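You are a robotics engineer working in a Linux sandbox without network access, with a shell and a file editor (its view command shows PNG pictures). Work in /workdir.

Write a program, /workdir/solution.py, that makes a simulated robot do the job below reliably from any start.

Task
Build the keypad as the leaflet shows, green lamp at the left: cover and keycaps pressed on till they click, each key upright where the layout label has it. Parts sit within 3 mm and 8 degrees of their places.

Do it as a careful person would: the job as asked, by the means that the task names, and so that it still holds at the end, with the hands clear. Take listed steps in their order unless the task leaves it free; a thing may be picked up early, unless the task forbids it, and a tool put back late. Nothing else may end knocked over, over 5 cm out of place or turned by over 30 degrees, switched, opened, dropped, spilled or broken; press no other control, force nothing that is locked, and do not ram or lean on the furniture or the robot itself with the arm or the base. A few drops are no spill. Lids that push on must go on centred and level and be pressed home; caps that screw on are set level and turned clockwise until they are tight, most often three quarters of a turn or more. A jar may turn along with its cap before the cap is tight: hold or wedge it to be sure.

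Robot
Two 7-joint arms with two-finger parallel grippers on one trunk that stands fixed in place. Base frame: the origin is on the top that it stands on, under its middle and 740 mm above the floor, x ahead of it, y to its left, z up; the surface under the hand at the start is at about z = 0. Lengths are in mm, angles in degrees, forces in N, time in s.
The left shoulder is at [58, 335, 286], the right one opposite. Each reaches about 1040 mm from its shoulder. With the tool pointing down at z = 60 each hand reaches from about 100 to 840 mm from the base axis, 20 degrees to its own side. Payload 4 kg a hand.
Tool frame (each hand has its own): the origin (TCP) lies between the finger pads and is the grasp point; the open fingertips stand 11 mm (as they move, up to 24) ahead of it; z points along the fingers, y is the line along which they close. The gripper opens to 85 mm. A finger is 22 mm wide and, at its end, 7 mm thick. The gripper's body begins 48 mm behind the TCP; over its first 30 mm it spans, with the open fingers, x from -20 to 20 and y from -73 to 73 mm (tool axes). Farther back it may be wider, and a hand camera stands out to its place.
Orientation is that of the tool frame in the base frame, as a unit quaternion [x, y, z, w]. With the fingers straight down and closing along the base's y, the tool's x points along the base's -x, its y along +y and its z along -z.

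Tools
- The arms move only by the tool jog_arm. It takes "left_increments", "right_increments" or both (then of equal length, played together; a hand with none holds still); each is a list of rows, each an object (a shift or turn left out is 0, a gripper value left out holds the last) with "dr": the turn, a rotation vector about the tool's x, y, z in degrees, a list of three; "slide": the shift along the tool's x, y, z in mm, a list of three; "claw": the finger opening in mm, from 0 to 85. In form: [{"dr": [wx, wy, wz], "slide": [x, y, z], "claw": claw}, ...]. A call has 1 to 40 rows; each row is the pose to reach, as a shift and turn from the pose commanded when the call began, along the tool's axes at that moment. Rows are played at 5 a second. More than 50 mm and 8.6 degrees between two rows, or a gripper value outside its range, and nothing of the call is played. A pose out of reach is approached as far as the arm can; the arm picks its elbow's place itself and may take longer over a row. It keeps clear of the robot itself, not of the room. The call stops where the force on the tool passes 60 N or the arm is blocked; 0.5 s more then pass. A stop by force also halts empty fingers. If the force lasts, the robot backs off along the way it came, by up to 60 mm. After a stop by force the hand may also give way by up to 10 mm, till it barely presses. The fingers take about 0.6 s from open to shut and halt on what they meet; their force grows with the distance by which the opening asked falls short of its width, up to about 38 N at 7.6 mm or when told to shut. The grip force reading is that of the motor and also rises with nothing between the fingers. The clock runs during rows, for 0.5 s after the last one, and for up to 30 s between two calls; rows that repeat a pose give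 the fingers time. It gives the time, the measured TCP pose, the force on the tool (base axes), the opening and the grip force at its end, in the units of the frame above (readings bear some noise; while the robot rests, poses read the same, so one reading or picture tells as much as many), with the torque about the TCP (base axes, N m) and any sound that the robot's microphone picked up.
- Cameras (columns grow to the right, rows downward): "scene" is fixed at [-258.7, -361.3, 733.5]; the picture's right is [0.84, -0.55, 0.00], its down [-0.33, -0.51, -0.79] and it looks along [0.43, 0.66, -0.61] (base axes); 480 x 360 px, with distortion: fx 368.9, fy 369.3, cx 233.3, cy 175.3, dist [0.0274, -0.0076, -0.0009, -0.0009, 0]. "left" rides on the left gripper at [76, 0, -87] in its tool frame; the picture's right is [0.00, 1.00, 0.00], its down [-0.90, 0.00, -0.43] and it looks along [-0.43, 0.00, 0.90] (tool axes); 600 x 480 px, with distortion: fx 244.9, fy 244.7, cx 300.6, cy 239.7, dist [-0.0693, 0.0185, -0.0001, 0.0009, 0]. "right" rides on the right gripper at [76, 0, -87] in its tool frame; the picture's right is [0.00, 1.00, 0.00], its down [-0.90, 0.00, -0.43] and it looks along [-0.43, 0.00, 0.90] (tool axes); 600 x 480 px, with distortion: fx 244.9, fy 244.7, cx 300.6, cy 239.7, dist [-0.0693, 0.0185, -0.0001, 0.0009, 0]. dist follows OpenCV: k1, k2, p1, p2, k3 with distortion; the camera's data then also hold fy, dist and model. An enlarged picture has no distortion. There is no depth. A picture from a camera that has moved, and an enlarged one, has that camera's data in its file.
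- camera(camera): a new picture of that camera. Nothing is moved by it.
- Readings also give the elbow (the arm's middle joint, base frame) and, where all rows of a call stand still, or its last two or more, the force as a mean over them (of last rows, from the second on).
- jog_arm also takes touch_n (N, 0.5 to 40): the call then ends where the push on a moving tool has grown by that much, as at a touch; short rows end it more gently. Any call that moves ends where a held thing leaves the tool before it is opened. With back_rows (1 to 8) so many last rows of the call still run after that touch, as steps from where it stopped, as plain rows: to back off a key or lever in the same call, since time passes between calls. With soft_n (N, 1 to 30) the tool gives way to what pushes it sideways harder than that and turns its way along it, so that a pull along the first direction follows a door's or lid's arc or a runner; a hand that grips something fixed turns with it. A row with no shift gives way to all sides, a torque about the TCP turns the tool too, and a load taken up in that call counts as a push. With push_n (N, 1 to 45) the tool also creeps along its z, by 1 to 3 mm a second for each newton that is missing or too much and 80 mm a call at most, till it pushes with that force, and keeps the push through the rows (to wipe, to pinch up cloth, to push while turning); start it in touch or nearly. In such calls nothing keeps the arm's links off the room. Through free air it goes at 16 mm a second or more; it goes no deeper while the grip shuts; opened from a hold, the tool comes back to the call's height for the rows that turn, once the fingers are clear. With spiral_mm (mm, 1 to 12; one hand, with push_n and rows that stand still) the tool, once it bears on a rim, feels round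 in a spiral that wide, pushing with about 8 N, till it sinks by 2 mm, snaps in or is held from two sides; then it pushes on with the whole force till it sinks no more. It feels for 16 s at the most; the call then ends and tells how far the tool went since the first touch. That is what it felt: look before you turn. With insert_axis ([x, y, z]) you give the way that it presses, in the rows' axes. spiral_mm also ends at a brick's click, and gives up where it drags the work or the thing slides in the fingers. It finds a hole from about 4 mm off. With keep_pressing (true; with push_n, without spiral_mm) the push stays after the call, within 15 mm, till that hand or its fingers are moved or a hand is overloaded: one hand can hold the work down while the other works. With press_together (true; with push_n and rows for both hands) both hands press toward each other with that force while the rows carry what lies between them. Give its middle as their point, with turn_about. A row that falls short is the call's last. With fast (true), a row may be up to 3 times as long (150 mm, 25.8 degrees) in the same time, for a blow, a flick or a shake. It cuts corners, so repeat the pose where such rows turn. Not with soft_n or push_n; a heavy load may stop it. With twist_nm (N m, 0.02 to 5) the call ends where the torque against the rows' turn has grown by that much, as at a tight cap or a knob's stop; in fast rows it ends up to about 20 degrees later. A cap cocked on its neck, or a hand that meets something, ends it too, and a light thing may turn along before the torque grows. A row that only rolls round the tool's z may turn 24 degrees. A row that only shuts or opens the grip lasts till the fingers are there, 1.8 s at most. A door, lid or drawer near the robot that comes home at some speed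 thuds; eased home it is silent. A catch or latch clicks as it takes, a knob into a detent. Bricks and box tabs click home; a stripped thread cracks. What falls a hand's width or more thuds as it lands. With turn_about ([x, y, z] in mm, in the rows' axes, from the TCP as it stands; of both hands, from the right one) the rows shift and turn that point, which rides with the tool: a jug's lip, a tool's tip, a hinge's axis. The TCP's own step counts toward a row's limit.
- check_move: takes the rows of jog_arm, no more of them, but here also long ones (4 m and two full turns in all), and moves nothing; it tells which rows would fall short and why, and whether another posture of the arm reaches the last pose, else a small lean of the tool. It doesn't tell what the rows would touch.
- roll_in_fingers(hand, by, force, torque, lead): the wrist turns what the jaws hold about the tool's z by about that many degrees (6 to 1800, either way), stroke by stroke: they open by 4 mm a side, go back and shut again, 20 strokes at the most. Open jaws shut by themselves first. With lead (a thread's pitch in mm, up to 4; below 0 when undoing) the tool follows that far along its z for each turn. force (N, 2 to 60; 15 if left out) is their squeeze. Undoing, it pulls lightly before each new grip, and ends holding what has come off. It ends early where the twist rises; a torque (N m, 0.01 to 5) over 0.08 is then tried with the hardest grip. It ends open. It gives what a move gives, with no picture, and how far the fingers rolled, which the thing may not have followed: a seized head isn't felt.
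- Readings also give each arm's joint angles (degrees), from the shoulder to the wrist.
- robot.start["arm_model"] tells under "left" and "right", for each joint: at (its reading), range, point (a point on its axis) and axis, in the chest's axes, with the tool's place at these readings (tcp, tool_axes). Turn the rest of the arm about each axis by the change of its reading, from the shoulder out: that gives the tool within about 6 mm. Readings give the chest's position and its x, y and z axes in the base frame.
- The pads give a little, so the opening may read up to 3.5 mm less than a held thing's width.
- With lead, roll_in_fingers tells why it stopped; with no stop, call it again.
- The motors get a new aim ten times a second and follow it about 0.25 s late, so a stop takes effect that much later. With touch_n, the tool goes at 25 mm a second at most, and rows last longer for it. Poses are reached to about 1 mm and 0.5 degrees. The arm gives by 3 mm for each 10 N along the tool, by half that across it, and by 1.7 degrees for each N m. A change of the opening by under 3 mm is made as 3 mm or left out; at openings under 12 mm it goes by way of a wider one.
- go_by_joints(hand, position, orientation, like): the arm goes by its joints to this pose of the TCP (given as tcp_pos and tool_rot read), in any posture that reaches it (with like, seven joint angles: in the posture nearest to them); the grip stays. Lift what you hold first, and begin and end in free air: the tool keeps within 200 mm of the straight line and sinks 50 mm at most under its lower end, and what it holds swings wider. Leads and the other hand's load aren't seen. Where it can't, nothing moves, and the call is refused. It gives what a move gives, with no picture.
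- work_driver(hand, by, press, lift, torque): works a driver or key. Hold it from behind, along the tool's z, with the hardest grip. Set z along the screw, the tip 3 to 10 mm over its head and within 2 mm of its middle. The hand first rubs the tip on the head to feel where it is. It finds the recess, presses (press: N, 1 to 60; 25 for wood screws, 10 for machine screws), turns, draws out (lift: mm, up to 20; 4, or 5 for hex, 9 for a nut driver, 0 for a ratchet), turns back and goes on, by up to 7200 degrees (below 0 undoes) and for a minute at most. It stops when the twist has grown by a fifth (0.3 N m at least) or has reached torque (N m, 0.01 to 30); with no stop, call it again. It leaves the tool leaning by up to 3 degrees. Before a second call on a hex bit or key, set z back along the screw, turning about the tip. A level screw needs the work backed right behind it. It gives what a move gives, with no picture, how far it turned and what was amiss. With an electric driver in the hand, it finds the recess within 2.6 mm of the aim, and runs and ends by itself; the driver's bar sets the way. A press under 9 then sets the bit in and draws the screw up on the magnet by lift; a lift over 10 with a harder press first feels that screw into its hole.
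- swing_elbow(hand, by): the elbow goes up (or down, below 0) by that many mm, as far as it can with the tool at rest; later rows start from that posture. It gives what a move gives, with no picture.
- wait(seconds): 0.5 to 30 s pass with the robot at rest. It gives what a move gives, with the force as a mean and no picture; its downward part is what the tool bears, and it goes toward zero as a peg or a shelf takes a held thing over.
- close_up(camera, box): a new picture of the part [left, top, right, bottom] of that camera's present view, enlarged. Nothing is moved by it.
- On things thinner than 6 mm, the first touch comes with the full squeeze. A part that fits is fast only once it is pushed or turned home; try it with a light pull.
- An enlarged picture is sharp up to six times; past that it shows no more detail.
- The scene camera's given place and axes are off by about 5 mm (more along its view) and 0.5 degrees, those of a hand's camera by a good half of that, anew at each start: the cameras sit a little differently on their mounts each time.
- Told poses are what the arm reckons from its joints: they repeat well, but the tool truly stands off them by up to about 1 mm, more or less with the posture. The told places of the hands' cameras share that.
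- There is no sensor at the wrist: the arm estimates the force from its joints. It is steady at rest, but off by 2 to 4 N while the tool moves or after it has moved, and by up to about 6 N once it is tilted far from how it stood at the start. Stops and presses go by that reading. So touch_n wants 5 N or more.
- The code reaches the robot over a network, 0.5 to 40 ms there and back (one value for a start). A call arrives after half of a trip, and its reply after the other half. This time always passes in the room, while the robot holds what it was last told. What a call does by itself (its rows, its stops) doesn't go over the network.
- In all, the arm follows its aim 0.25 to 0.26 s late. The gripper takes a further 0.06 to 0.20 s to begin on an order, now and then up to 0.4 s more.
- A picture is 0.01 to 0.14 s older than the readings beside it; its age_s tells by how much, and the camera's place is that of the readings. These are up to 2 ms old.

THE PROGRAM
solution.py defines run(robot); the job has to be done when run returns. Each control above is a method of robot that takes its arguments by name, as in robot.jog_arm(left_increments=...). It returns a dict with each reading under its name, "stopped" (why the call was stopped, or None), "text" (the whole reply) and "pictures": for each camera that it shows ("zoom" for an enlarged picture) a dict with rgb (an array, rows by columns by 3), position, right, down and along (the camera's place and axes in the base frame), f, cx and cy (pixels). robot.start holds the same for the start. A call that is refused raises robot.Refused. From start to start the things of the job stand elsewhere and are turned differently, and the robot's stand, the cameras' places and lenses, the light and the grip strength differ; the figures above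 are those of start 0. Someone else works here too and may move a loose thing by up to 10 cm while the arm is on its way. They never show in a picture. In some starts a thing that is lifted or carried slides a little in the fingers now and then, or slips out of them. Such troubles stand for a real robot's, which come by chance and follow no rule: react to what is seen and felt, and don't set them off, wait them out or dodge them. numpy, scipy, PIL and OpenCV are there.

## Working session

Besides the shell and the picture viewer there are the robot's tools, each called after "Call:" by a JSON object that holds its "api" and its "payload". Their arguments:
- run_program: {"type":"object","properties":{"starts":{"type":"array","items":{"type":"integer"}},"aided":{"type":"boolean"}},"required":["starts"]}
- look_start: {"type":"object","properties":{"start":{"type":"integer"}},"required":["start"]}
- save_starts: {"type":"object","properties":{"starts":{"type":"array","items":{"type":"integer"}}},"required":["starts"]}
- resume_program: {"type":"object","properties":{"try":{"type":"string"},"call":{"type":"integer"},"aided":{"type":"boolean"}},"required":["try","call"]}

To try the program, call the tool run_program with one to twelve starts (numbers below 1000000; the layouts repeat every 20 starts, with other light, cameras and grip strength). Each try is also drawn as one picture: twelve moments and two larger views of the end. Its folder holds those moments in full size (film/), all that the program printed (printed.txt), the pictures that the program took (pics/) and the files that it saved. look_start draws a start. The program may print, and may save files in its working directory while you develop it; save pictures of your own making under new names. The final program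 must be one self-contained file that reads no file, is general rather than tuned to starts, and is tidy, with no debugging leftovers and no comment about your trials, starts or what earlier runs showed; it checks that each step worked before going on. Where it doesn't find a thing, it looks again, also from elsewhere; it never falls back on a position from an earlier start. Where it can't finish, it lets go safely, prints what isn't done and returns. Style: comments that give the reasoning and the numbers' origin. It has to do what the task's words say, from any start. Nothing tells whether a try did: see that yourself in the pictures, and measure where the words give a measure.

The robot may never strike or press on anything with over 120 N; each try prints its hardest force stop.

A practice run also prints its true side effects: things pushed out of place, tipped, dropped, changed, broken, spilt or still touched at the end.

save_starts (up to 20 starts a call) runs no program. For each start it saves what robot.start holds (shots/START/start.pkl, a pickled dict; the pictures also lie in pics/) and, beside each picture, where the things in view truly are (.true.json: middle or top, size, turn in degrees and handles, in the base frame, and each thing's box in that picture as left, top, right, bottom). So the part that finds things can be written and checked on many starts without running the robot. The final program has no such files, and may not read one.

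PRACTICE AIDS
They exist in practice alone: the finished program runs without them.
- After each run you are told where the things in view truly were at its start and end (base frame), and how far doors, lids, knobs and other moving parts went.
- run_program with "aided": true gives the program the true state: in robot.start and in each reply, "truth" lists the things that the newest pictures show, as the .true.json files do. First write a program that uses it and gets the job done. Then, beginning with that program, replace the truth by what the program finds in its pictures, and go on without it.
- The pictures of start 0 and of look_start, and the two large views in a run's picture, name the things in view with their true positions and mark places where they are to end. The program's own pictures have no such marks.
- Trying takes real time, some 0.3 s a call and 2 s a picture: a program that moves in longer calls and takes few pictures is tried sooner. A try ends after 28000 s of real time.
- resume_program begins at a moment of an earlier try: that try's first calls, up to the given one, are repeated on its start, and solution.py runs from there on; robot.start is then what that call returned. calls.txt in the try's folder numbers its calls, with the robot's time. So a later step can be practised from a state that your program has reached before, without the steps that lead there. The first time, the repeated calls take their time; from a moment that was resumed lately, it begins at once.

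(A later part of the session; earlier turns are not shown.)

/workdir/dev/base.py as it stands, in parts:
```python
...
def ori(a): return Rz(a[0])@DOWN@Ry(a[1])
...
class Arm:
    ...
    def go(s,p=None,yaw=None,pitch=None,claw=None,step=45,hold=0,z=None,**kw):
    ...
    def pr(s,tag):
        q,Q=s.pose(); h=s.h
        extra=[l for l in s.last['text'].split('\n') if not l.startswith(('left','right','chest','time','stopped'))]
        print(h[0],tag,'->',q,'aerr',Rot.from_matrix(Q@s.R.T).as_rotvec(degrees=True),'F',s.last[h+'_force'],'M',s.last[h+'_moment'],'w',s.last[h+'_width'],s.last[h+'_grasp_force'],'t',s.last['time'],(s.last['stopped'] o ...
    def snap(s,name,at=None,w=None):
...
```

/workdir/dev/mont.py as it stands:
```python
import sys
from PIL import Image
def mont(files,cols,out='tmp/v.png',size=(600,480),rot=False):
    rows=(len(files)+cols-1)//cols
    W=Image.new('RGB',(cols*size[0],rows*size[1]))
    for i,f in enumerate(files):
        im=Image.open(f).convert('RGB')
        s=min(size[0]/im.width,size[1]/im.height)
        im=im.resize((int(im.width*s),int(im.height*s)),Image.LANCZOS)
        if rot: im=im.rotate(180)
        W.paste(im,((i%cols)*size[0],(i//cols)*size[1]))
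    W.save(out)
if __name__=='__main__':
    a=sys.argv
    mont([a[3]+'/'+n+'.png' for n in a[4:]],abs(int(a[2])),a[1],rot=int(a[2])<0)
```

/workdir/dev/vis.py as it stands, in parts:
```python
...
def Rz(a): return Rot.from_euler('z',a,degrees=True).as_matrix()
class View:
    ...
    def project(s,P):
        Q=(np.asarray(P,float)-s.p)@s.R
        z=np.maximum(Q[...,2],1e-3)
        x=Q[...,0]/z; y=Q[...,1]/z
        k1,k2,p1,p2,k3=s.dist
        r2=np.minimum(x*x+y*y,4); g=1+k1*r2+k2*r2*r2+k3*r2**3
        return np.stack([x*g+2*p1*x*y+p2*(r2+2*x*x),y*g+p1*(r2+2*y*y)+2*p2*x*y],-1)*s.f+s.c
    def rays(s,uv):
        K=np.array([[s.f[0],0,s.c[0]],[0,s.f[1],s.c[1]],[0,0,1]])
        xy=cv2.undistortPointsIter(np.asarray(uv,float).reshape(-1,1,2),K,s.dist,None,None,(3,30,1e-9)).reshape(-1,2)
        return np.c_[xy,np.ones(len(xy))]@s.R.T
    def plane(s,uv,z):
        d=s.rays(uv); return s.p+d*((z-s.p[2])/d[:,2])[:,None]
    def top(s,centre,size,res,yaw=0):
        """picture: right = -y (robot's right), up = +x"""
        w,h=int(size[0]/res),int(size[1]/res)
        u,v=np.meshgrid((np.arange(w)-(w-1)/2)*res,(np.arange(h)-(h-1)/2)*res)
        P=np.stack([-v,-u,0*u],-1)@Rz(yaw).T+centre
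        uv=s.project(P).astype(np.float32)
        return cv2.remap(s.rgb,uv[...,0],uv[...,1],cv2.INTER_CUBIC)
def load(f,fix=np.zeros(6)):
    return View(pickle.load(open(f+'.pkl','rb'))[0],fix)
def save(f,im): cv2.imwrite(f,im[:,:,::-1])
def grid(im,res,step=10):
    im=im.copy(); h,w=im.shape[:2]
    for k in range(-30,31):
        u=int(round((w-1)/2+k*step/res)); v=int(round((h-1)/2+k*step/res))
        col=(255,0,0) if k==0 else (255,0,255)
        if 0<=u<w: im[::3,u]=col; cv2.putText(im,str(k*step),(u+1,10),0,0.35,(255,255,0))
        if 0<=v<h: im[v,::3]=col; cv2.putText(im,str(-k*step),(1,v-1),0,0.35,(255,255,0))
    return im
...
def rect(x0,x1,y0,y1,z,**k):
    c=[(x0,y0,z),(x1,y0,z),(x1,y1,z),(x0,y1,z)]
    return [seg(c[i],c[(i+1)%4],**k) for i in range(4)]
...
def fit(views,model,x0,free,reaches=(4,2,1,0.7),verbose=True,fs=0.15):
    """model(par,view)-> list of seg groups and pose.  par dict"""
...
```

Call:
{"api": "run_program", "payload": {"starts": [0], "aided": true}}

```text
start 0: the program ran to its end; ended at 29 s after 33 calls; force stops 0; side effects: none; picture: runs/007_start0/film.png
truly, at the start (base frame, mm): keypad back plate middle [38.0, 636.0, 7.0], turned 105.0 degrees; keypad circuit sheet middle [382.0, 630.0, 28.0], turned -91.0 degrees; rubber dome sheet middle [300.0, 634.0, 31.0], turned -89.0 degrees; keypad cover middle [384.0, 339.0, 8.0], turned -89.0 degrees; keycap middle [263.0, -65.0, 12.0], turned -99.0 degrees; keycap middle [216.0, -59.0, 12.0], turned -93.0 degrees; keycap middle [314.0, -71.0, 12.0], turned -96.0 degrees; keycap middle [229.0, 44.0, 12.0], turned -101.0 degrees; keycap middle [361.0, -80.0, 12.0], turned -96.0 degrees; keycap middle [326.0, 26.0, 12.0], turned -93.0 degrees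; keycap middle [319.0, -23.0, 12.0], turned -95.0 degrees; keycap middle [222.0, -6.0, 12.0], turned -99.0 degrees; keycap middle [285.0, 86.0, 12.0], turned -94.0 degrees; keycap middle [383.0, 71.0, 12.0], turned -95.0 degrees; keycap middle [272.0, -15.0, 12.0], turned -102.0 degrees; keycap middle [237.0, 92.0, 12.0], turned -98.0 degrees
truly, at the end (base frame, mm): keypad back plate middle [38.0, 636.0, 7.0], turned 105.0 degrees; keypad circuit sheet middle [382.0, 630.0, 28.0], turned -91.0 degrees; rubber dome sheet middle [300.0, 634.0, 31.0], turned -89.0 degrees; keypad cover middle [384.0, 339.0, 8.0], turned -89.0 degrees; keycap middle [263.0, -65.0, 12.0], turned -99.0 degrees; keycap middle [216.0, -59.0, 12.0], turned -93.0 degrees; keycap middle [314.0, -71.0, 12.0], turned -96.0 degrees; keycap middle [229.0, 44.0, 12.0], turned -101.0 degrees; keycap middle [361.0, -80.0, 12.0], turned -96.0 degrees; keycap middle [326.0, 26.0, 12.0], turned -93.0 degrees; keycap middle [319.0, -23.0, 12.0], turned -95.0 degrees; keycap middle [222.0, -6.0, 12.0], turned -99.0 degrees; keycap middle [285.0, 86.0, 12.0], turned -94.0 degrees; keycap middle [383.0, 71.0, 12.0], turned -95.0 degrees; keycap middle [272.0, -15.0, 12.0], turned -102.0 degrees; keycap middle [237.0, 92.0, 12.0], turned -98.0 degrees
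oot_top_z': [28.0, 34.0]}, {'name': 'keypad cover', 'centre': [384.0, 339.0, 8.0], 'size': [236.0, 56.0, 16.0], 'yaw': -89.0, 'tilt': 0, 'foot_top_z': [0.0, 16.0]}, {'name': 'keycap', 'centre': [263.0, -65.0, 12.0], 'size': [18.0, 18.0, 15.0], 'yaw': -99.0, 'tilt': 0, 'foot_top_z': [4.0, 19.0]}, {'name': 'keycap', 'centre': [216.0, -59.0, 12.0], 'size': [18.0, 18.0, 15.0], 'yaw': -93.0, 'tilt': 0, 'foot_top_z': [4.0, 19.0]}, {'name': 'keycap', 'centre': [314.0, -71.0, 12.0], 'size': [18.0, 18.0, 15.0], 'yaw': -96.0, 'tilt': 0, 'foot_top_z': [4.0, 19.0]}, {'name': 'keycap', 'centre': [229.0, 44.0, 12.0], 'size': [18.0, 18.0, 15.0], 'yaw': -101.0, 'tilt': 0, 'foot_top_z': [4.0, 19.0]}, {'name': 'keycap', 'centre': [361.0, -80.0, 12.0], 'size': [18.0, 18.0, 15.0], 'yaw': -96.0, 'tilt': 0, 'foot_top_z': [4.0, 19.0]}, {'name': 'keycap', 'centre': [326.0, 26.0, 12.0], 'size': [18.0, 18.0, 15.0], 'yaw': -93.0, 'tilt': 0, 'foot_top_z': [4.0, 19.0]}, {'name': 'keycap', 'centre': [319.0, -23.0, 12.0], 'size': [18.0, 18.0, 15.0], 'yaw': -95.0, 'tilt': 0, 'foot_top_z': [4.0, 19.0]}, {'name': 'keycap', 'centre': [222.0, -6.0, 12.0], 'size': [18.0, 18.0, 15.0], 'yaw': -99.0, 'tilt': 0, 'foot_top_z': [4.0, 19.0]}, {'name': 'keycap', 'centre': [285.0, 86.0, 12.0], 'size': [18.0, 18.0, 15.0], 'yaw': -94.0, 'tilt': 0, 'foot_top_z': [4.0, 19.0]}, {'name': 'keycap', 'centre': [383.0, 71.0, 12.0], 'size': [18.0, 18.0, 15.0], 'yaw': -95.0, 'tilt': 0, 'foot_top_z': [4.0, 19.0]}, {'name': 'keycap', 'centre': [272.0, -15.0, 12.0], 'size': [18.0, 18.0, 15.0], 'yaw': -102.0, 'tilt': 0, 'foot_top_z': [4.0, 19.0]}, {'name': 'keycap', 'centre': [237.0, 92.0, 12.0], 'size': [18.0, 18.0, 15.0], 'yaw': -98.0, 'tilt': 0, 'foot_top_z': [4.0, 19.0]}], 'pictures': {}}
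l go [275. 338. 200.] [-270.    0.] -> [276.3 338.  219.5] aerr [-0.16 -0.   -0.  ] F [0.0, -1.1, 1.1] M [-0.08, 0.0, -0.21] w 85.1 0.1 t 19.8  
l go [300. 340. 250.] [-270.    0.] -> [301.5 340.  269.9] aerr [-0.16  0.16 -0.  ] F [-2.0, -0.6, 0.2] M [-0.06, -0.28, -0.16] w 85.1 0.0 t 20.6  
l go [400. 700. 330.] [-90. -35.] -> [383.4 631.3 334.3] aerr [  6.52  -2.04 -34.39] F [-0.4, -3.1, 1.0] M [0.31, -0.24, -0.12] w 85.1 0.1 t 25.7  
l go [200. 340. 330.] [-180.  -45.] -> [ 59.7 469.9 295.8] aerr [  6.25  -3.84 -23.84] F [-0.5, 0.5, 1.6] M [-0.27, 0.01, 0.09] w 85.1 0.0 t 28.6  
l go [250. 150. 300.] [-150.  -20.] -> [ 59.3 469.  295.6] aerr [  5.69  23.76 -51.59] F [-0.6, 0.3, 1.3] M [-0.15, 0.15, -0.01] w 85.1 0.2 t 29.4
```

```bash
cd /workdir; cut -c1-420 runs/007_start0/printed.txt | grep -v "^right_\|^chest" | head -90
```

```text
l go [330. 400. 200.] [-180.    0.] -> [329.  399.9 200.2] aerr [ 0.    0.   -0.11] F [-0.1, 0.1, 2.5] M [-0.23, 0.01, 0.19] w 85.1 0.1 t 5.1  
left ([275, 338, 33], [-270, 0]) 
      left hand would fall short: row 2 (row 2: joint 4 at its end (1 is at the shoulder); short by 30.0 mm and 0.0 degrees; no clear posture reaches the last pose from here; it does with the tool turned by [-15.0, 0.0, 0.0] degrees about the base axes)
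left ([290, 338, 33], [-270, 0]) 
      every row is in reach
left ([300, 338, 33], [-270, 0]) 
      every row is in reach
left ([275, 298, 33], [-270, -15]) 
      every row is in reach
left ([275, 298, 33], [-270, 15]) 
      left hand would fall short: row 2 (row 2: joint 4 at its end (1 is at the shoulder); short by 29.0 mm and 0.0 degrees; no clear posture reaches the last pose from here; it does with the tool turned by [-15.0, 0.0, 0.0] degrees about the base axes)
left ([261, 338, 60], [-180, -10]) 
      every row is in reach
left ([200, 338, 35], [-180, -25]) 
      every row is in reach
left ([160, 338, 35], [-180, -35]) 
      every row is in reach
left ([100, 0, 35], [-180, 0]) 
      left hand would fall short: row 2, 3 (row 2: the arm would meet the other arm; short by 226.0 mm and 0.0 degrees; another posture of the arm reaches the last pose)
left ([60, -30, 35], [-180, 0]) 
      left hand would fall short: row 2, 3 (row 2: the arm would meet the other arm; short by 275.0 mm and 0.0 degrees; no clear posture reaches the last pose from here)
left ([376, 5, 316], [-180, 0]) 
      left hand would fall short: row 1, 2 (row 1: the arm would meet the other arm; short by 4.0 mm and 0.0 degrees; no clear posture reaches the last pose from here; it does with the tool turned by [0.0, -30.0, 0.0] degrees about the base axes)
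left ([330, 100, 150], [60, 0]) 
      left hand would fall short: row 1, 2, 3 (row 1: the arm would meet the other arm; short by 6.0 mm and 2.0 degrees; another posture of the arm reaches the last pose)
r go [ 350. -300.  330.] [-90.   0.] -> [ 350.2 -300.5  330.4] aerr [0.32 0.   0.16] F [0.1, 3.0, -1.1] M [-0.51, 0.09, 0.02] w 85.1 0.1 t 8.3  
r go [ 300. -600.  330.] [-180.    0.] -> [ 300.5 -600.2  329.7] aerr [ 0.11  0.34 -0.11] F [0.6, -0.9, 0.7] M [0.22, 0.19, 0.08] w 85.1 0.1 t 11.2  
left ([155, -350, 35], [-180, 0]) 
      left hand would fall short: row 2, 3 (row 2: the arm would meet the other arm; short by 66.0 mm and 0.0 degrees; no clear posture reaches the last pose from here; it does with the tool turned by [-21.0, 21.0, 0.0] degrees about the base axes)
left ([300, -350, 35], [-180, 0]) 
      left hand would fall short: row 2 (row 2: joint 4 at its end (1 is at the shoulder); short by 5.0 mm and 0.0 degrees; another posture of the arm reaches the last pose)
left ([300, -370, 35], [-180, 0]) 
      left hand would fall short: row 2, 3 (row 2: joint 4 at its end (1 is at the shoulder); short by 25.0 mm and 0.0 degrees; no clear posture reaches the last pose from here; it does with the tool turned by [-11.0, -11.0, 0.0] degrees about the base axes)
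left ([330, -440, 35], [-90, 20]) 
      left hand would fall short: row 2, 3 (row 2: joint 6 at its end (1 is at the shoulder); short by 210.0 mm and 0.0 degrees; no clear posture reaches the last pose from here)
right ([170, -420, 35], [-180, -25]) 
      every row is in reach
right ([170, -420, 35], [-180, -15]) 
      right hand would fall short: row 2 (row 2: joint 4 at its end (1 is at the shoulder); short by 59.0 mm and 0.0 degrees; no clear posture reaches the last pose from here; it does with the tool turned by [14.0, 0.0, -4.0] degrees about the base axes)
l go [275. 338. 120.] [-270.    0.] -> [274.2 337.8 120.6] aerr [ 0.   -0.16 -0.16] F [-1.1, -0.8, 1.6] M [0.1, -0.05, 0.21] w 85.1 0.2 t 14.2  
l go [275. 338.  45.] [-270.    0.] -> [276.3 337.6  64.2] aerr [-0.08  0.24 -0.  ] F [-1.4, -1.0, 2.4] M [0.1, 0.03, 0.16] w 85.1 0.0 t 18.4  
time: 18.4
left_tcp_pos: [276.3, 337.6, 64.2]
left_tool_rot: [0.707, -0.707, -0.001, 0.002]
left_force: [-1.4, -1.0, 2.4]
left_moment: [0.1, 0.03, 0.16]
left_width: 85.1
left_grasp_force: 0.0
left_joint angles: [-53.1, 57.5, -86.0, 145.0, 72.5, 61.6, 3.8]
left_elbow: [262.0, 618.0, 517.1]
left hand out of reach, approached as far as the arm can: row 2 (row 2: joint 4 at its end (1 is at the shoulder); short by 19.0 mm and 0.0 degrees)
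left joints allow a turn about the tool's z of: [180.0, -210.0]
dict_keys(['stopped', 'text', 'time', 'left_tcp_pos', 'left_tool_rot', 'left_force', 'left_moment', 'left_width', 'left_grasp_force', 'left_joint angles', 'left_elbow', 'left hand out of reach, approached as far as the arm can', 'right_tcp_pos', 'right_tool_rot', 'right_force', 'right_moment', 'right_width', 'right_grasp_force', 'right_joint angles', 'right_elbow', "left joints allow a turn about the tool's z of", 'c
{'stopped': None, 'text': 'every row is in reach', 'every row is in reach': '', 'truth': [{'name': 'keypad back plate', 'centre': [38.0, 636.0, 7.0], 'size': [248.0, 56.0, 15.0], 'yaw': 105.0, 'tilt': 0, 'foot_top_z': [0.0, 15.0]}, {'name': 'keypad circuit sheet', 'centre': [382.0, 630.0, 28.0], 'size': [229.0, 49.0, 1.0], 'yaw': -91.0, 'tilt': 0, 'foot_top_z': [28.0, 29.0]}, {'name': 'rubber dome sheet', 'centre': [
l go [275. 338. 200.] [-270.    0.] -> [276.3 338.  219.5] aerr [-0.16 -0.   -0.  ] F [0.0, -1.1, 1.1] M [-0.08, 0.0, -0.21] w 85.1 0.1 t 19.8  
l go [300. 340. 250.] [-270.    0.] -> [301.5 340.  269.9] aerr [-0.16  0.16 -0.  ] F [-2.0, -0.6, 0.2] M [-0.06, -0.28, -0.16] w 85.1 0.0 t 20.6  
l go [400. 700. 330.] [-90. -35.] -> [383.4 631.3 334.3] aerr [  6.52  -2.04 -34.39] F [-0.4, -3.1, 1.0] M [0.31, -0.24, -0.12] w 85.1 0.1 t 25.7  
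l go [200. 340. 330.] [-180.  -45.] -> [ 59.7 469.9 295.8] aerr [  6.25  -3.84 -23.84] F [-0.5, 0.5, 1.6] M [-0.27, 0.01, 0.09] w 85.1 0.0 t 28.6  
l go [250. 150. 300.] [-150.  -20.] -> [ 59.3 469.  295.6] aerr [  5.69  23.76 -51.59] F [-0.6, 0.3, 1.3] M [-0.15, 0.15, -0.01] w 85.1 0.2 t 29.4  
```

```bash
cd /workdir; cat > tmp/col.py <<'EOF'
import sys,json; sys.path.insert(0,'dev')
from vis import *
for i in range(20):
    s=pickle.load(open(f'shots/{i}/start.pkl','rb'))
    for c in ['left','right','scene']:
        v=View(s['pictures'][c]); out=''
        T={t['name']:t for t in json.load(open(f'shots/{i}/pics/000_{c}.true.json'))['things']}
        if 'rubber dome sheet' not in T and c!='right': continue
        im=v.rgb.reshape(-1,3).astype(float); g=im[(im[:,1]>im[:,0]*1.25)&(im[:,1]>im[:,2]*1.05)&(im[:,1]>60)]
        out+='tab %s '%np.median(g,0).astype(int)
        def col(P):
            uv=v.project(P); h,w=v.rgb.shape[:2]; ok=(uv[:,0]>0)&(uv[:,0]<w-1)&(uv[:,1]>0)&(uv[:,1]<h-1)
            if ok.sum()<len(P)/2: return '-'
            return np.median(v.rgb[uv[ok,1].astype(int),uv[ok,0].astype(int)],0).astype(int)
        G=np.array([[u,w,0] for u in range(-90,91,10) for w in (-12,-5,5,12)])
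        for n,k in (('keypad back plate','pl'),('keypad circuit sheet','ci'),('rubber dome sheet','do'),('keypad cover','co')):
            if n in T: out+='%s %s '%(k,col(G@Rz(T[n]['yaw']).T+T[n]['centre']))
        if 'rubber dome sheet' in T:
            out+='wood %s'%col(G@Rz(-90).T+np.array(T['rubber dome sheet']['centre'])+[-25,-296,-19])
        if c!='scene' or i<6: print(i,c[0],out)
EOF
python3 tmp/col.py
cat dev/base.py > solution.py; cat >> solution.py <<'EOF'
def run(robot):
    L=Arm(robot,'left'); R=Arm(robot,'right')
    R.go([350,-300,330],-90); R.go([300,-600,330],-180)
    L.go([330,400,200],-180)
    L.go([310,338,150],-180,0,hold=2); L.snap('j0'); L.snap('j1',[197,338,12],330);  L.snap('j2',[197,398,12],170); L.snap('j3',[197,278,12],170)
    L.go([250,0,170],-180,15,hold=2); L.snap('t0'); L.snap('t1',[300,5,19],300)
    for i,(x,y) in enumerate([(250,-35),(250,65),(350,-50),(350,50)]):
        L.snap('t%d'%(i+2),[x,y,19],140)
    L.go([300,0,90],-180,0,hold=2); L.snap('s0'); L.snap('s1',[300,0,19],200);L.snap('s2',[350,-50,19],200)
    L.go([300,0,90],-270,0,hold=2); L.snap('s3',[300,0,19],200)
    L.go([300,0,90],-225,-25,hold=2); L.snap('s4',[300,0,19],200)
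    L.go([350,0,250],-270,-25,hold=2); L.snap('lf0')
    L.go([380,600,250],-180,0); L.go([380,700,200],-90,-25,hold=2); L.snap('lf1')
EOF
```

```text
0 l tab [54 87 70] pl - ci [158 166 157] do [ 66 130 134] co [54 53 53] wood [150 133  96]
0 r tab [ 64 107  87] pl - ci - do - co [50 52 54] wood [157 143  99]
0 s tab [ 63 100  80] pl [111 117 118] ci [149 160 149] do [102 120 118] co [46 55 49] wood [148 127  86]
1 l tab [55 91 73] pl - ci [171 181 171] do [ 69 136 140] co [56 57 57] wood [170 152 110]
1 r tab [ 64 108  90] pl - ci - do - co [48 52 54] wood [177 164 116]
1 s tab [ 72 109  85] pl [212 199 191] ci [196 195 181] do [ 77 148 149] co [55 52 50] wood [199 163 109]
2 l tab [58 93 75] ci [170 177 169] do [ 74 145 150] co [65 65 66] wood -
2 r tab [ 75 120 100] ci - do - co [59 61 64] wood [202 179 128]
2 s tab [ 67 111  96] ci [106 117 121] do [68 78 95] co [55 57 61] wood [178 160 118]
3 l tab [61 96 77] pl - ci [164 173 165] do [ 66 135 139] co [54 55 54] wood [172 151 107]
3 r tab [ 66 101  80] pl - ci - do - co [48 47 46] wood [173 146  99]
3 s tab [61 98 79] pl [123 125 124] ci [149 155 148] do [ 56  98 104] co [52 52 48] wood [152 132  90]
4 l tab [53 88 72] pl - ci [158 170 163] do [ 65 131 138] co [51 54 54] wood [168 152 111]
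4 r tab [ 68 104  83] pl - ci [177 181 170] do - co [49 49 47] wood [177 151 102]
4 s tab [ 64 104  86] pl [113 123 123] ci [155 171 162] do [ 64 129 133] co [51 60 54] wood [160 144 100]
5 l tab [61 96 79] pl - ci [169 179 173] do - co [56 59 60] wood -
5 r tab [ 70 111  90] pl - ci - do - co - wood -
5 s tab [58 93 77] pl [111 119 125] ci [152 164 159] do [ 61 130 139] co [45 48 49] wood [166 150 105]
6 l tab [50 85 73] pl - ci [154 168 169] do [ 63 132 144] co [53 57 60] wood [154 142 109]
6 r tab [60 96 79] pl - ci - do - co [45 45 47] wood [161 140  99]
7 l tab [54 87 72] pl - ci [171 182 175] do [ 67 139 146] co [48 49 51] wood [177 157 114]
7 r tab [ 69 109  89] pl - ci - do - co - wood -
8 l tab [57 92 74] pl - ci [179 188 179] do [ 69 141 147] co [50 50 50] wood [171 151 107]
8 r tab [ 64 101  80] pl - ci - do - co - wood -
9 l tab [62 95 74] pl - ci [186 187 172] do [ 74 143 143] co [56 54 52] wood [189 160 111]
9 r tab [ 68 102  80] pl - ci - do - co - wood -
10 l tab [58 91 72] pl - ci [170 175 164] do [ 69 134 137] co [56 55 55] wood [172 149 108]
10 r tab [ 69 109  84] pl - ci - do - co [52 53 51] wood [180 157 103]
11 l tab [60 97 79] ci [171 182 174] do [ 70 139 145] co [63 64 64] wood [183 164 123]
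11 r tab [ 79 126 102] ci - do - co [61 62 63] wood [202 179 125]
12 l tab [55 91 74] pl - ci [164 177 169] do [ 65 136 141] co [51 53 53] wood [166 152 111]
12 r tab [ 64 104  86] pl - ci - do - co [50 52 54] wood [175 157 111]
13 l tab [57 91 73] ci [150 156 147] do - co [45 45 45] wood [165 142  99]
13 r tab [ 66 105  84] ci - do - co - wood -
14 l tab [ 65 102  81] pl - ci [180 186 175] do [ 77 146 150] co [56 55 55] wood [192 168 120]
14 r tab [ 68 113  94] pl - ci - do - co [50 52 55] wood [177 161 115]
15 l tab [59 96 79] pl - ci [174 183 176] do [ 68 136 143] co [54 56 57] wood [174 155 114]
15 r tab [ 71 121 101] pl - ci - do - co [53 58 60] wood [187 176 126]
16 l tab [53 82 65] ci [177 179 168] do [ 70 134 138] co [59 58 57] wood [182 156 114]
16 r tab [ 67 109  91] ci - do - co [52 54 56] wood -
17 l tab [57 97 81] pl - ci [173 189 186] do [ 69 145 155] co [54 58 60] wood [166 153 114]
17 r tab [ 59 103  88] pl - ci - do - co [43 48 52] wood [158 151 110]
18 l tab [ 66 102  81] pl - ci [187 192 181] do [ 77 150 153] co [58 57 57] wood [182 158 114]
18 r tab [62 97 76] pl - ci - do - co [48 48 46] wood [164 141  94]
19 l tab [63 99 80] pl [116 120 122] ci [168 175 165] do [ 70 142 148] co [50 50 50] wood [169 147 102]
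19 r tab [ 58 105  91] pl - ci - do - co [44 52 57] wood [153 150 111]
```

Call:
{"api": "run_program", "payload": {"starts": [0], "aided": true}}

```text
start 0: the program ran to its end; ended at 33 s after 28 calls; force stops 0; side effects: none; picture: runs/008_start0/film.png
truly, at the start (base frame, mm): keypad back plate middle [38.0, 636.0, 7.0], turned 105.0 degrees; keypad circuit sheet middle [382.0, 630.0, 28.0], turned -91.0 degrees; rubber dome sheet middle [300.0, 634.0, 31.0], turned -89.0 degrees; keypad cover middle [384.0, 339.0, 8.0], turned -89.0 degrees; keycap middle [263.0, -65.0, 12.0], turned -99.0 degrees; keycap middle [216.0, -59.0, 12.0], turned -93.0 degrees; keycap middle [314.0, -71.0, 12.0], turned -96.0 degrees; keycap middle [229.0, 44.0, 12.0], turned -101.0 degrees; keycap middle [361.0, -80.0, 12.0], turned -96.0 degrees; keycap middle [326.0, 26.0, 12.0], turned -93.0 degrees; keycap middle [319.0, -23.0, 12.0], turned -95.0 degrees; keycap middle [222.0, -6.0, 12.0], turned -99.0 degrees; keycap middle [285.0, 86.0, 12.0], turned -94.0 degrees; keycap middle [383.0, 71.0, 12.0], turned -95.0 degrees; keycap middle [272.0, -15.0, 12.0], turned -102.0 degrees; keycap middle [237.0, 92.0, 12.0], turned -98.0 degrees
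truly, at the end (base frame, mm): keypad back plate middle [38.0, 636.0, 7.0], turned 105.0 degrees; keypad circuit sheet middle [382.0, 630.0, 28.0], turned -91.0 degrees; rubber dome sheet middle [300.0, 634.0, 31.0], turned -89.0 degrees; keypad cover middle [384.0, 339.0, 8.0], turned -89.0 degrees; keycap middle [263.0, -65.0, 12.0], turned -99.0 degrees; keycap middle [216.0, -59.0, 12.0], turned -93.0 degrees; keycap middle [314.0, -71.0, 12.0], turned -96.0 degrees; keycap middle [229.0, 44.0, 12.0], turned -101.0 degrees; keycap middle [361.0, -80.0, 12.0], turned -96.0 degrees; keycap middle [326.0, 26.0, 12.0], turned -93.0 degrees; keycap middle [319.0, -23.0, 12.0], turned -95.0 degrees; keycap middle [222.0, -6.0, 12.0], turned -99.0 degrees; keycap middle [285.0, 86.0, 12.0], turned -94.0 degrees; keycap middle [383.0, 71.0, 12.0], turned -95.0 degrees; keycap middle [272.0, -15.0, 12.0], turned -102.0 degrees; keycap middle [237.0, 92.0, 12.0], turned -98.0 degrees
r go [ 350. -300.  330.] [-90.   0.] -> [ 349.9 -300.2  329.8] aerr [0.32 0.16 0.16] F [1.3, 2.3, 0.2] M [-0.39, 0.26, 0.07] w 85.1 0.1 t 3.1  
r go [ 300. -600.  330.] [-180.    0.] -> [ 300.3 -600.1  330.1] aerr [ 0.34  0.11 -0.23] F [1.9, 0.5, -1.3] M [-0.01, 0.38, 0.04] w 85.1 0.1 t 6.0  
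l go [330. 400. 200.] [-180.    0.] -> [329.3 400.1 200.7] aerr [ 0.11 -0.11 -0.  ] F [0.0, 0.3, 2.3] M [-0.15, -0.07, 0.04] w 85.1 0.2 t 11.1  
l go [310. 338. 150.] [-180.    0.] -> [309.3 338.  150.9] aerr [0.   0.   0.23] F [-1.1, 1.5, 2.6] M [-0.33, -0.15, 0.07] w 85.1 0.2 t 12.4  
l go [250.   0. 170.] [-180.   15.] -> [249.   -0.1 170.5] aerr [ 0.13 -0.06 -0.1 ] F [-0.3, 0.4, 1.7] M [-0.12, -0.04, -0.03] w 85.1 0.1 t 15.2  
l go [300.   0.  90.] [-180.    0.] -> [299.2   0.2  90. ] aerr [-0.23  0.23 -0.23] F [-1.5, -0.5, 1.6] M [-0.08, -0.23, 0.2] w 85.1 0.2 t 17.0  
l go [300.   0.  90.] [-270.    0.] -> [299.4   0.2  90.7] aerr [-0.08 -0.24  0.16] F [-0.5, -0.4, 1.3] M [0.04, 0.02, -0.09] w 85.1 0.0 t 20.4  
l go [300.   0.  90.] [-225.  -25.] -> [299.5  -0.   90.7] aerr [-0.17 -0.02 -0.28] F [-1.4, -0.5, 0.1] M [-0.04, -0.16, 0.02] w 85.1 0.0 t 22.7  
l go [350.   0. 250.] [-270.  -25.] -> [349.3   0.1 251. ] aerr [ 0.15 -0.18  0.04] F [-1.0, 1.4, 1.3] M [-0.26, -0.29, -0.07] w 85.1 0.1 t 24.8  
l go [380. 600. 250.] [-180.    0.] -> [380.5 598.2 250.1] aerr [ 0.   -0.11 -0.  ] F [-3.0, -0.6, 1.1] M [0.02, -0.39, 0.07] w 85.1 0.2 t 28.9  
l go [380. 700. 200.] [-90. -25.] -> [379.2 699.6 200.2] aerr [-0.07 -0.06  0.1 ] F [-0.2, -2.0, 1.9] M [0.21, 0.04, 0.02] w 85.1 0.0 t 33.0
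```

```bash
cd /workdir; python3 dev/mont.py tmp/v.png 3 runs/008_start0 j1 t0 t1 s1 s3 s4 lf0 lf1 s0
cat > tmp/t4.py <<'EOF'
import sys; sys.path.insert(0,'dev')
from vis import *
par=pickle.load(open('tmp/par2.pkl','rb'))
fix=np.array([par['f%d'%i] for i in range(6)])
A=grid(load('runs/008_start0/j1',fix).top([274.98-78,337.7,11.53],(228,56),0.125),0.125,10)
B=grid(load('runs/008_start0/t1',fix).top([300,5,18.6],(228,200),0.25),0.25,50)
C=grid(load('runs/008_start0/s1',fix).top([296,-19,18.6],(45.6*1.5,75),0.075),0.075,5)
save('tmp/v2.png',np.vstack([A,np.hstack([B,C[:800,:912]])]))
EOF
python3 tmp/t4.py
```

```text
(no output)
```

View /workdir/tmp/v.png

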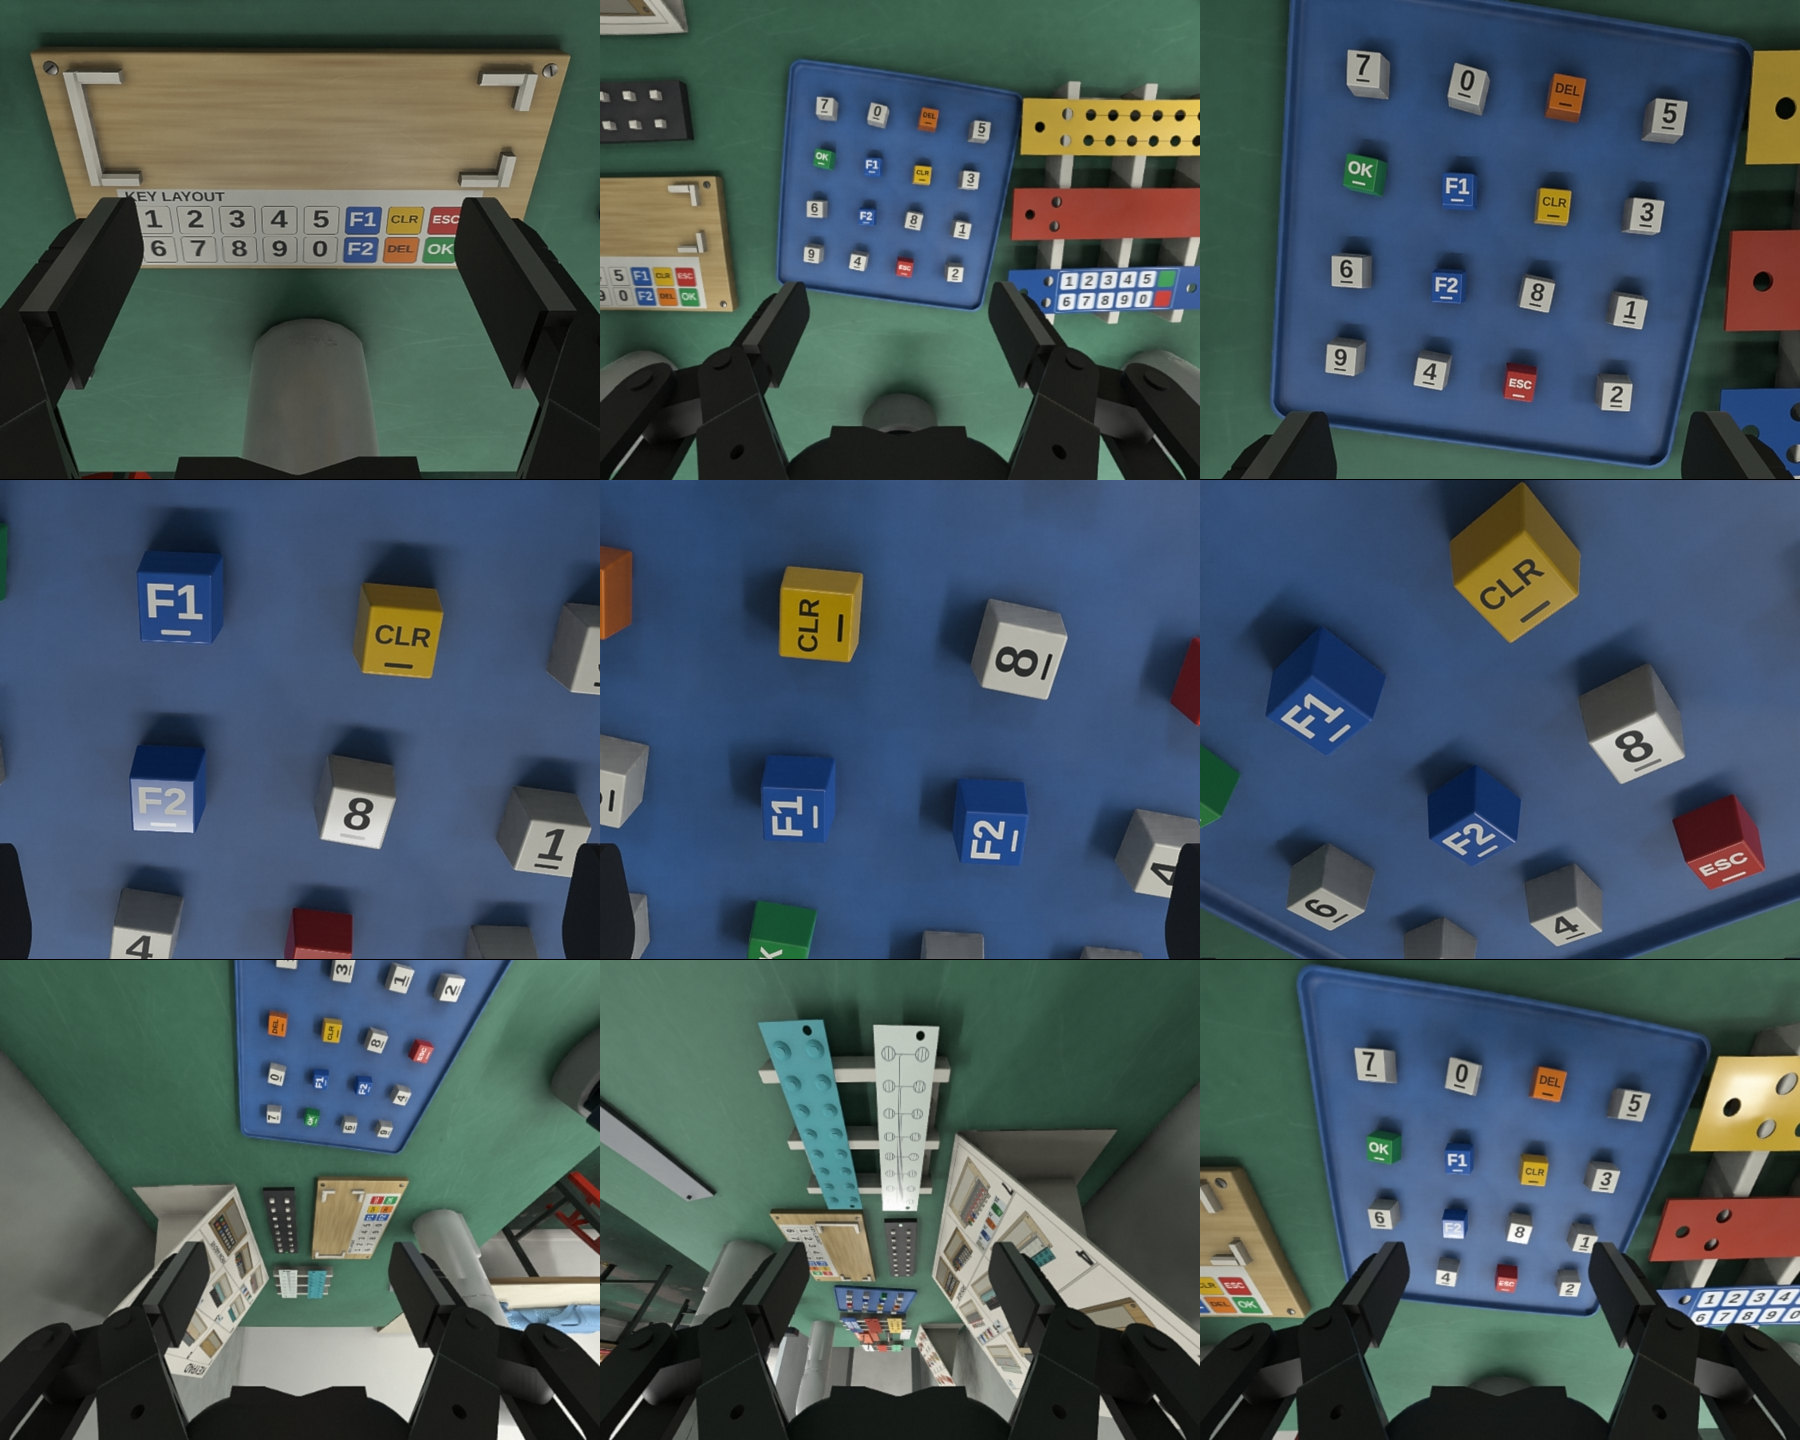

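View /workdir/tmp/v2.png

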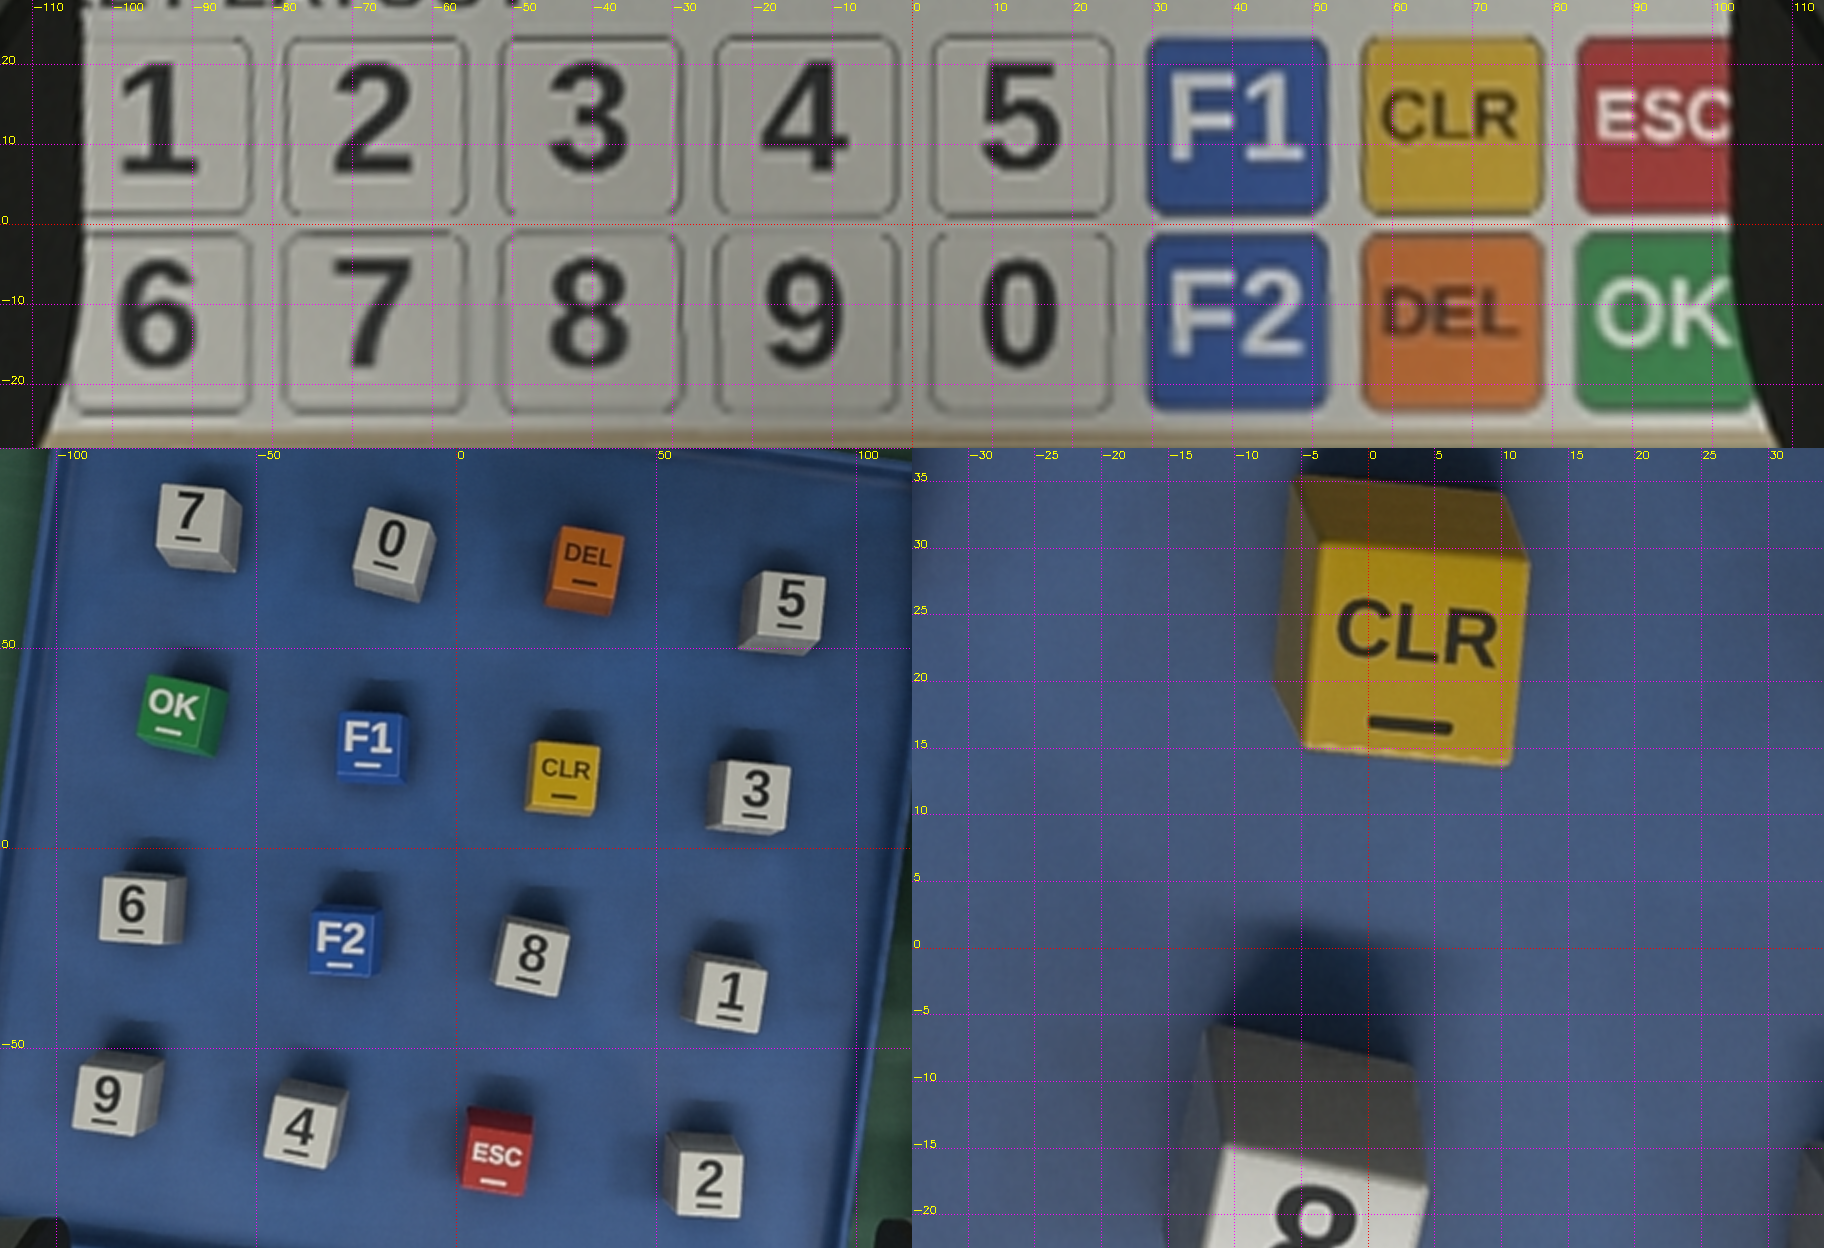

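```bash
cd /workdir; cat > tmp/t5.py <<'EOF'
import sys; sys.path.insert(0,'dev')
from vis import *
from scipy.optimize import minimize
par=pickle.load(open('tmp/par2.pkl','rb'))
fix=np.array([par['f%d'%i] for i in range(6)])
lab=load('runs/002_start0/a1',fix); tray=load('runs/008_start0/t1',fix)
K={'1':(68,-37),'2':(62,-84),'3':(75,13),'4':(-39,-71),'5':(83,61),'F1':(-22,26),'CLR':(27,19),'ESC':(10,-78),'6':(-81,-15),'7':(-67,83),'8':(19,-28),'9':(-88,-63),'0':(-16,76),'F2':(-29,-24),'DEL':(33,72),'OK':(-71,35)}
h=7.75
g=np.mgrid[-4.0:6.6:0.3,-6.6:6.7:0.3]; Y,X=g[0].ravel(),g[1].ravel()
def samp(v,P):
    uv=v.project(P); return map_coordinates(v.rgb.astype(float).mean(2),[uv[:,1],uv[:,0]],order=1)
for i,(n,(u,w)) in enumerate(K.items()):
    def model(p,v):
        pose=np.array([p['x'],p['y'],18.6,p['a']])
        return [(rect(-p['h'],p['h'],-p['h'],p['h'],0,step=1),pose)]
    x0=dict(x=300+w,y=5-u,a=-96,h=7.75,**{k:par[k] for k in par if k[0]=='f'})
    p,_,_=fit([tray],model,x0,['x','y','a','h'],reaches=(1.5,1,0.6),verbose=False)
    A=samp(tray,np.c_[X,Y,0*X]@Rz(p['a']).T+[p['x'],p['y'],18.6])
    c=np.array([274.98+(-65.66,-90.32)[i//8],337.7-(i%8-3.5)*27,11.53])
    f=lambda q:-np.corrcoef(A,samp(lab,np.c_[(X-q[2])/q[0],(Y-q[3])/q[1],0*X]@Rz(-90).T+c))[0,1]
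    r=minimize(f,[0.68,0.68,0,0.5],method='Nelder-Mead',options=dict(initial_simplex=np.array([0.68,0.68,0,0.5])+np.vstack([np.zeros(4),np.diag([.03,.03,.3,.3])])))
    yy=np.arange(-7,-4,0.05); pr=samp(tray,np.c_[0*yy,yy,0*yy]@Rz(p['a']).T+[p['x'],p['y'],18.6]); d=np.abs(pr-pr[0]); d=np.maximum(d-d.max()/3,0)
    print(n,'%.1f %.1f %.1f h %.2f'%(p['x'],p['y'],p['a'],p['h']),r.x,'%.2f'%-r.fun,'bar %.2f'%((d*yy).sum()/d.sum()))
def tri(obs):
    A=np.zeros((3,3));b=np.zeros(3)
    for v,uv in obs:
        d=v.rays([uv])[0]; d/=np.linalg.norm(d); M=np.eye(3)-np.outer(d,d); A+=M;b+=M@v.p
    return np.linalg.solve(A,b)
a=load('runs/004_start0/a0',fix); s=pickle.load(open('shots/0/start.pkl','rb')); l=View(s['pictures']['left'],fix)
print('leaflet foot',a.plane([(600-62,480-452),(600-411,480-441)],0), l.plane([(306,189)],0))
print('top left',tri([(a,(600-93,480-209)),(l,(316,422))]))
b=load('runs/002_start0/a2',fix); print('top right',tri([(a,(600-394,480-207)),(b,(183,386))]))
import json
ims=[]
for i in range(20):
    s=pickle.load(open(f'shots/{i}/start.pkl','rb')); T={t['name']:t for c in ('scene','left','right') for t in json.load(open(f'shots/{i}/pics/000_{c}.true.json'))['things']}
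    d=T['rubber dome sheet']['centre']; v=View(s['pictures']['left'],np.array([0,0,0,0,0,0.]))
    ims.append(grid(v.top(np.array([d[0]-25+110,d[1]-296,0]),(600,280),1.6),1.6,50))
save('tmp/v.png',np.vstack([np.hstack(ims[k:k+4]) for k in range(0,20,4)]))
EOF
python3 tmp/t5.py
cat dev/base.py > solution.py; cat >> solution.py <<'EOF'
def run(robot):
    L=Arm(robot,'left'); R=Arm(robot,'right')
    def chk(A,way):
        rows=[{'slide':(A.R.T@(np.array(q,float)-A.p)).tolist(),'dr':Rot.from_matrix(A.R.T@ori(b)).as_rotvec(degrees=True).tolist()} for q,b in way]
        r=robot.check_move(**{A.h+'_increments':rows})
        print(A.h,way[-1],r['text'][:200])
    R.go([350,-300,330],-90); R.go([180,-660,330],-180)
    L.go([330,400,200],-180); L.go([300,100,150],-180)
    for p in ([140,0,35],[120,0,35],[100,0,35],[80,0,35],[60,-30,35],[0,0,35],[50,100,35],[0,120,35]):
        chk(L,[([250,0,35],[-180,0]),(p,[-180,0])])
    for p in ([155,-350,35],[180,-350,35],[200,-350,35],[150,-250,35]):
        for a in ([-180,0],[-180,-15],[-270,0],[-270,-15]):
            chk(L,[([250,-100,100],a),([p[0],p[1],100],a),(p,a)])
    L.go([260,0,120],-180,-25,hold=1); L.snap('a0')
    L.go([200,180,150],-135,-25,hold=1); L.snap('a1')
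    L.go([260,100,150],-180,0); L.go([200,-150,250],-225,-15,hold=1); L.snap('a2')
EOF
```

```text
1 262.6 -63.9 -99.1 h 7.93 [ 0.66  0.67 -0.03  0.95] 0.99 bar -5.26
2 215.7 -58.6 -93.3 h 7.91 [ 0.66  0.67 -0.07  0.82] 0.99 bar -5.32
3 313.2 -70.1 -95.7 h 7.95 [0.66 0.68 0.02 0.8 ] 0.99 bar -5.29
4 228.9 43.9 -101.2 h 7.93 [ 0.66  0.69 -0.13  0.86] 0.99 bar -5.28
5 360.5 -78.9 -95.7 h 7.94 [ 0.66  0.69 -0.04  0.98] 0.99 bar -5.20
F1 325.9 26.7 -92.3 h 7.94 [ 0.7   0.7  -0.3   0.99] 0.99 bar -5.20
CLR 318.1 -22.5 -95.3 h 7.99 [ 0.7   0.7  -0.04  0.82] 0.96 bar -5.23
ESC 221.6 -5.3 -99.0 h 7.91 [ 0.7   0.71 -0.06  0.77] 0.98 bar -5.26
6 284.3 85.8 -93.8 h 7.94 [ 0.67  0.69 -0.19  0.9 ] 0.99 bar -5.22
7 382.4 71.4 -95.4 h 7.98 [ 0.67  0.67 -0.21  1.09] 0.99 bar -5.15
8 271.9 -14.2 -101.8 h 7.94 [ 0.66  0.68 -0.08  0.93] 0.99 bar -5.23
9 236.8 92.1 -97.9 h 7.93 [ 0.66  0.69 -0.18  0.8 ] 0.99 bar -5.36
0 375.6 21.2 -104.8 h 7.98 [ 0.67  0.68 -0.11  0.96] 0.99 bar -5.20
F2 276.4 34.0 -92.8 h 7.40 [0.71 0.7  0.18 0.35] 0.98 bar -5.67
DEL 371.4 -28.1 -99.6 h 7.97 [ 0.7   0.73 -0.13  0.9 ] 0.95 bar -5.18
OK 334.2 75.7 -101.3 h 8.01 [ 0.71  0.7  -0.15  0.95] 0.99 bar -5.15
leaflet foot [[448.71 637.78   0.  ]
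 [464.61 211.13  -0.  ]] [[447.   633.21   0.  ]]
top left [592.8  637.19 265.59]
top right [586.69 229.11 269.84]
```

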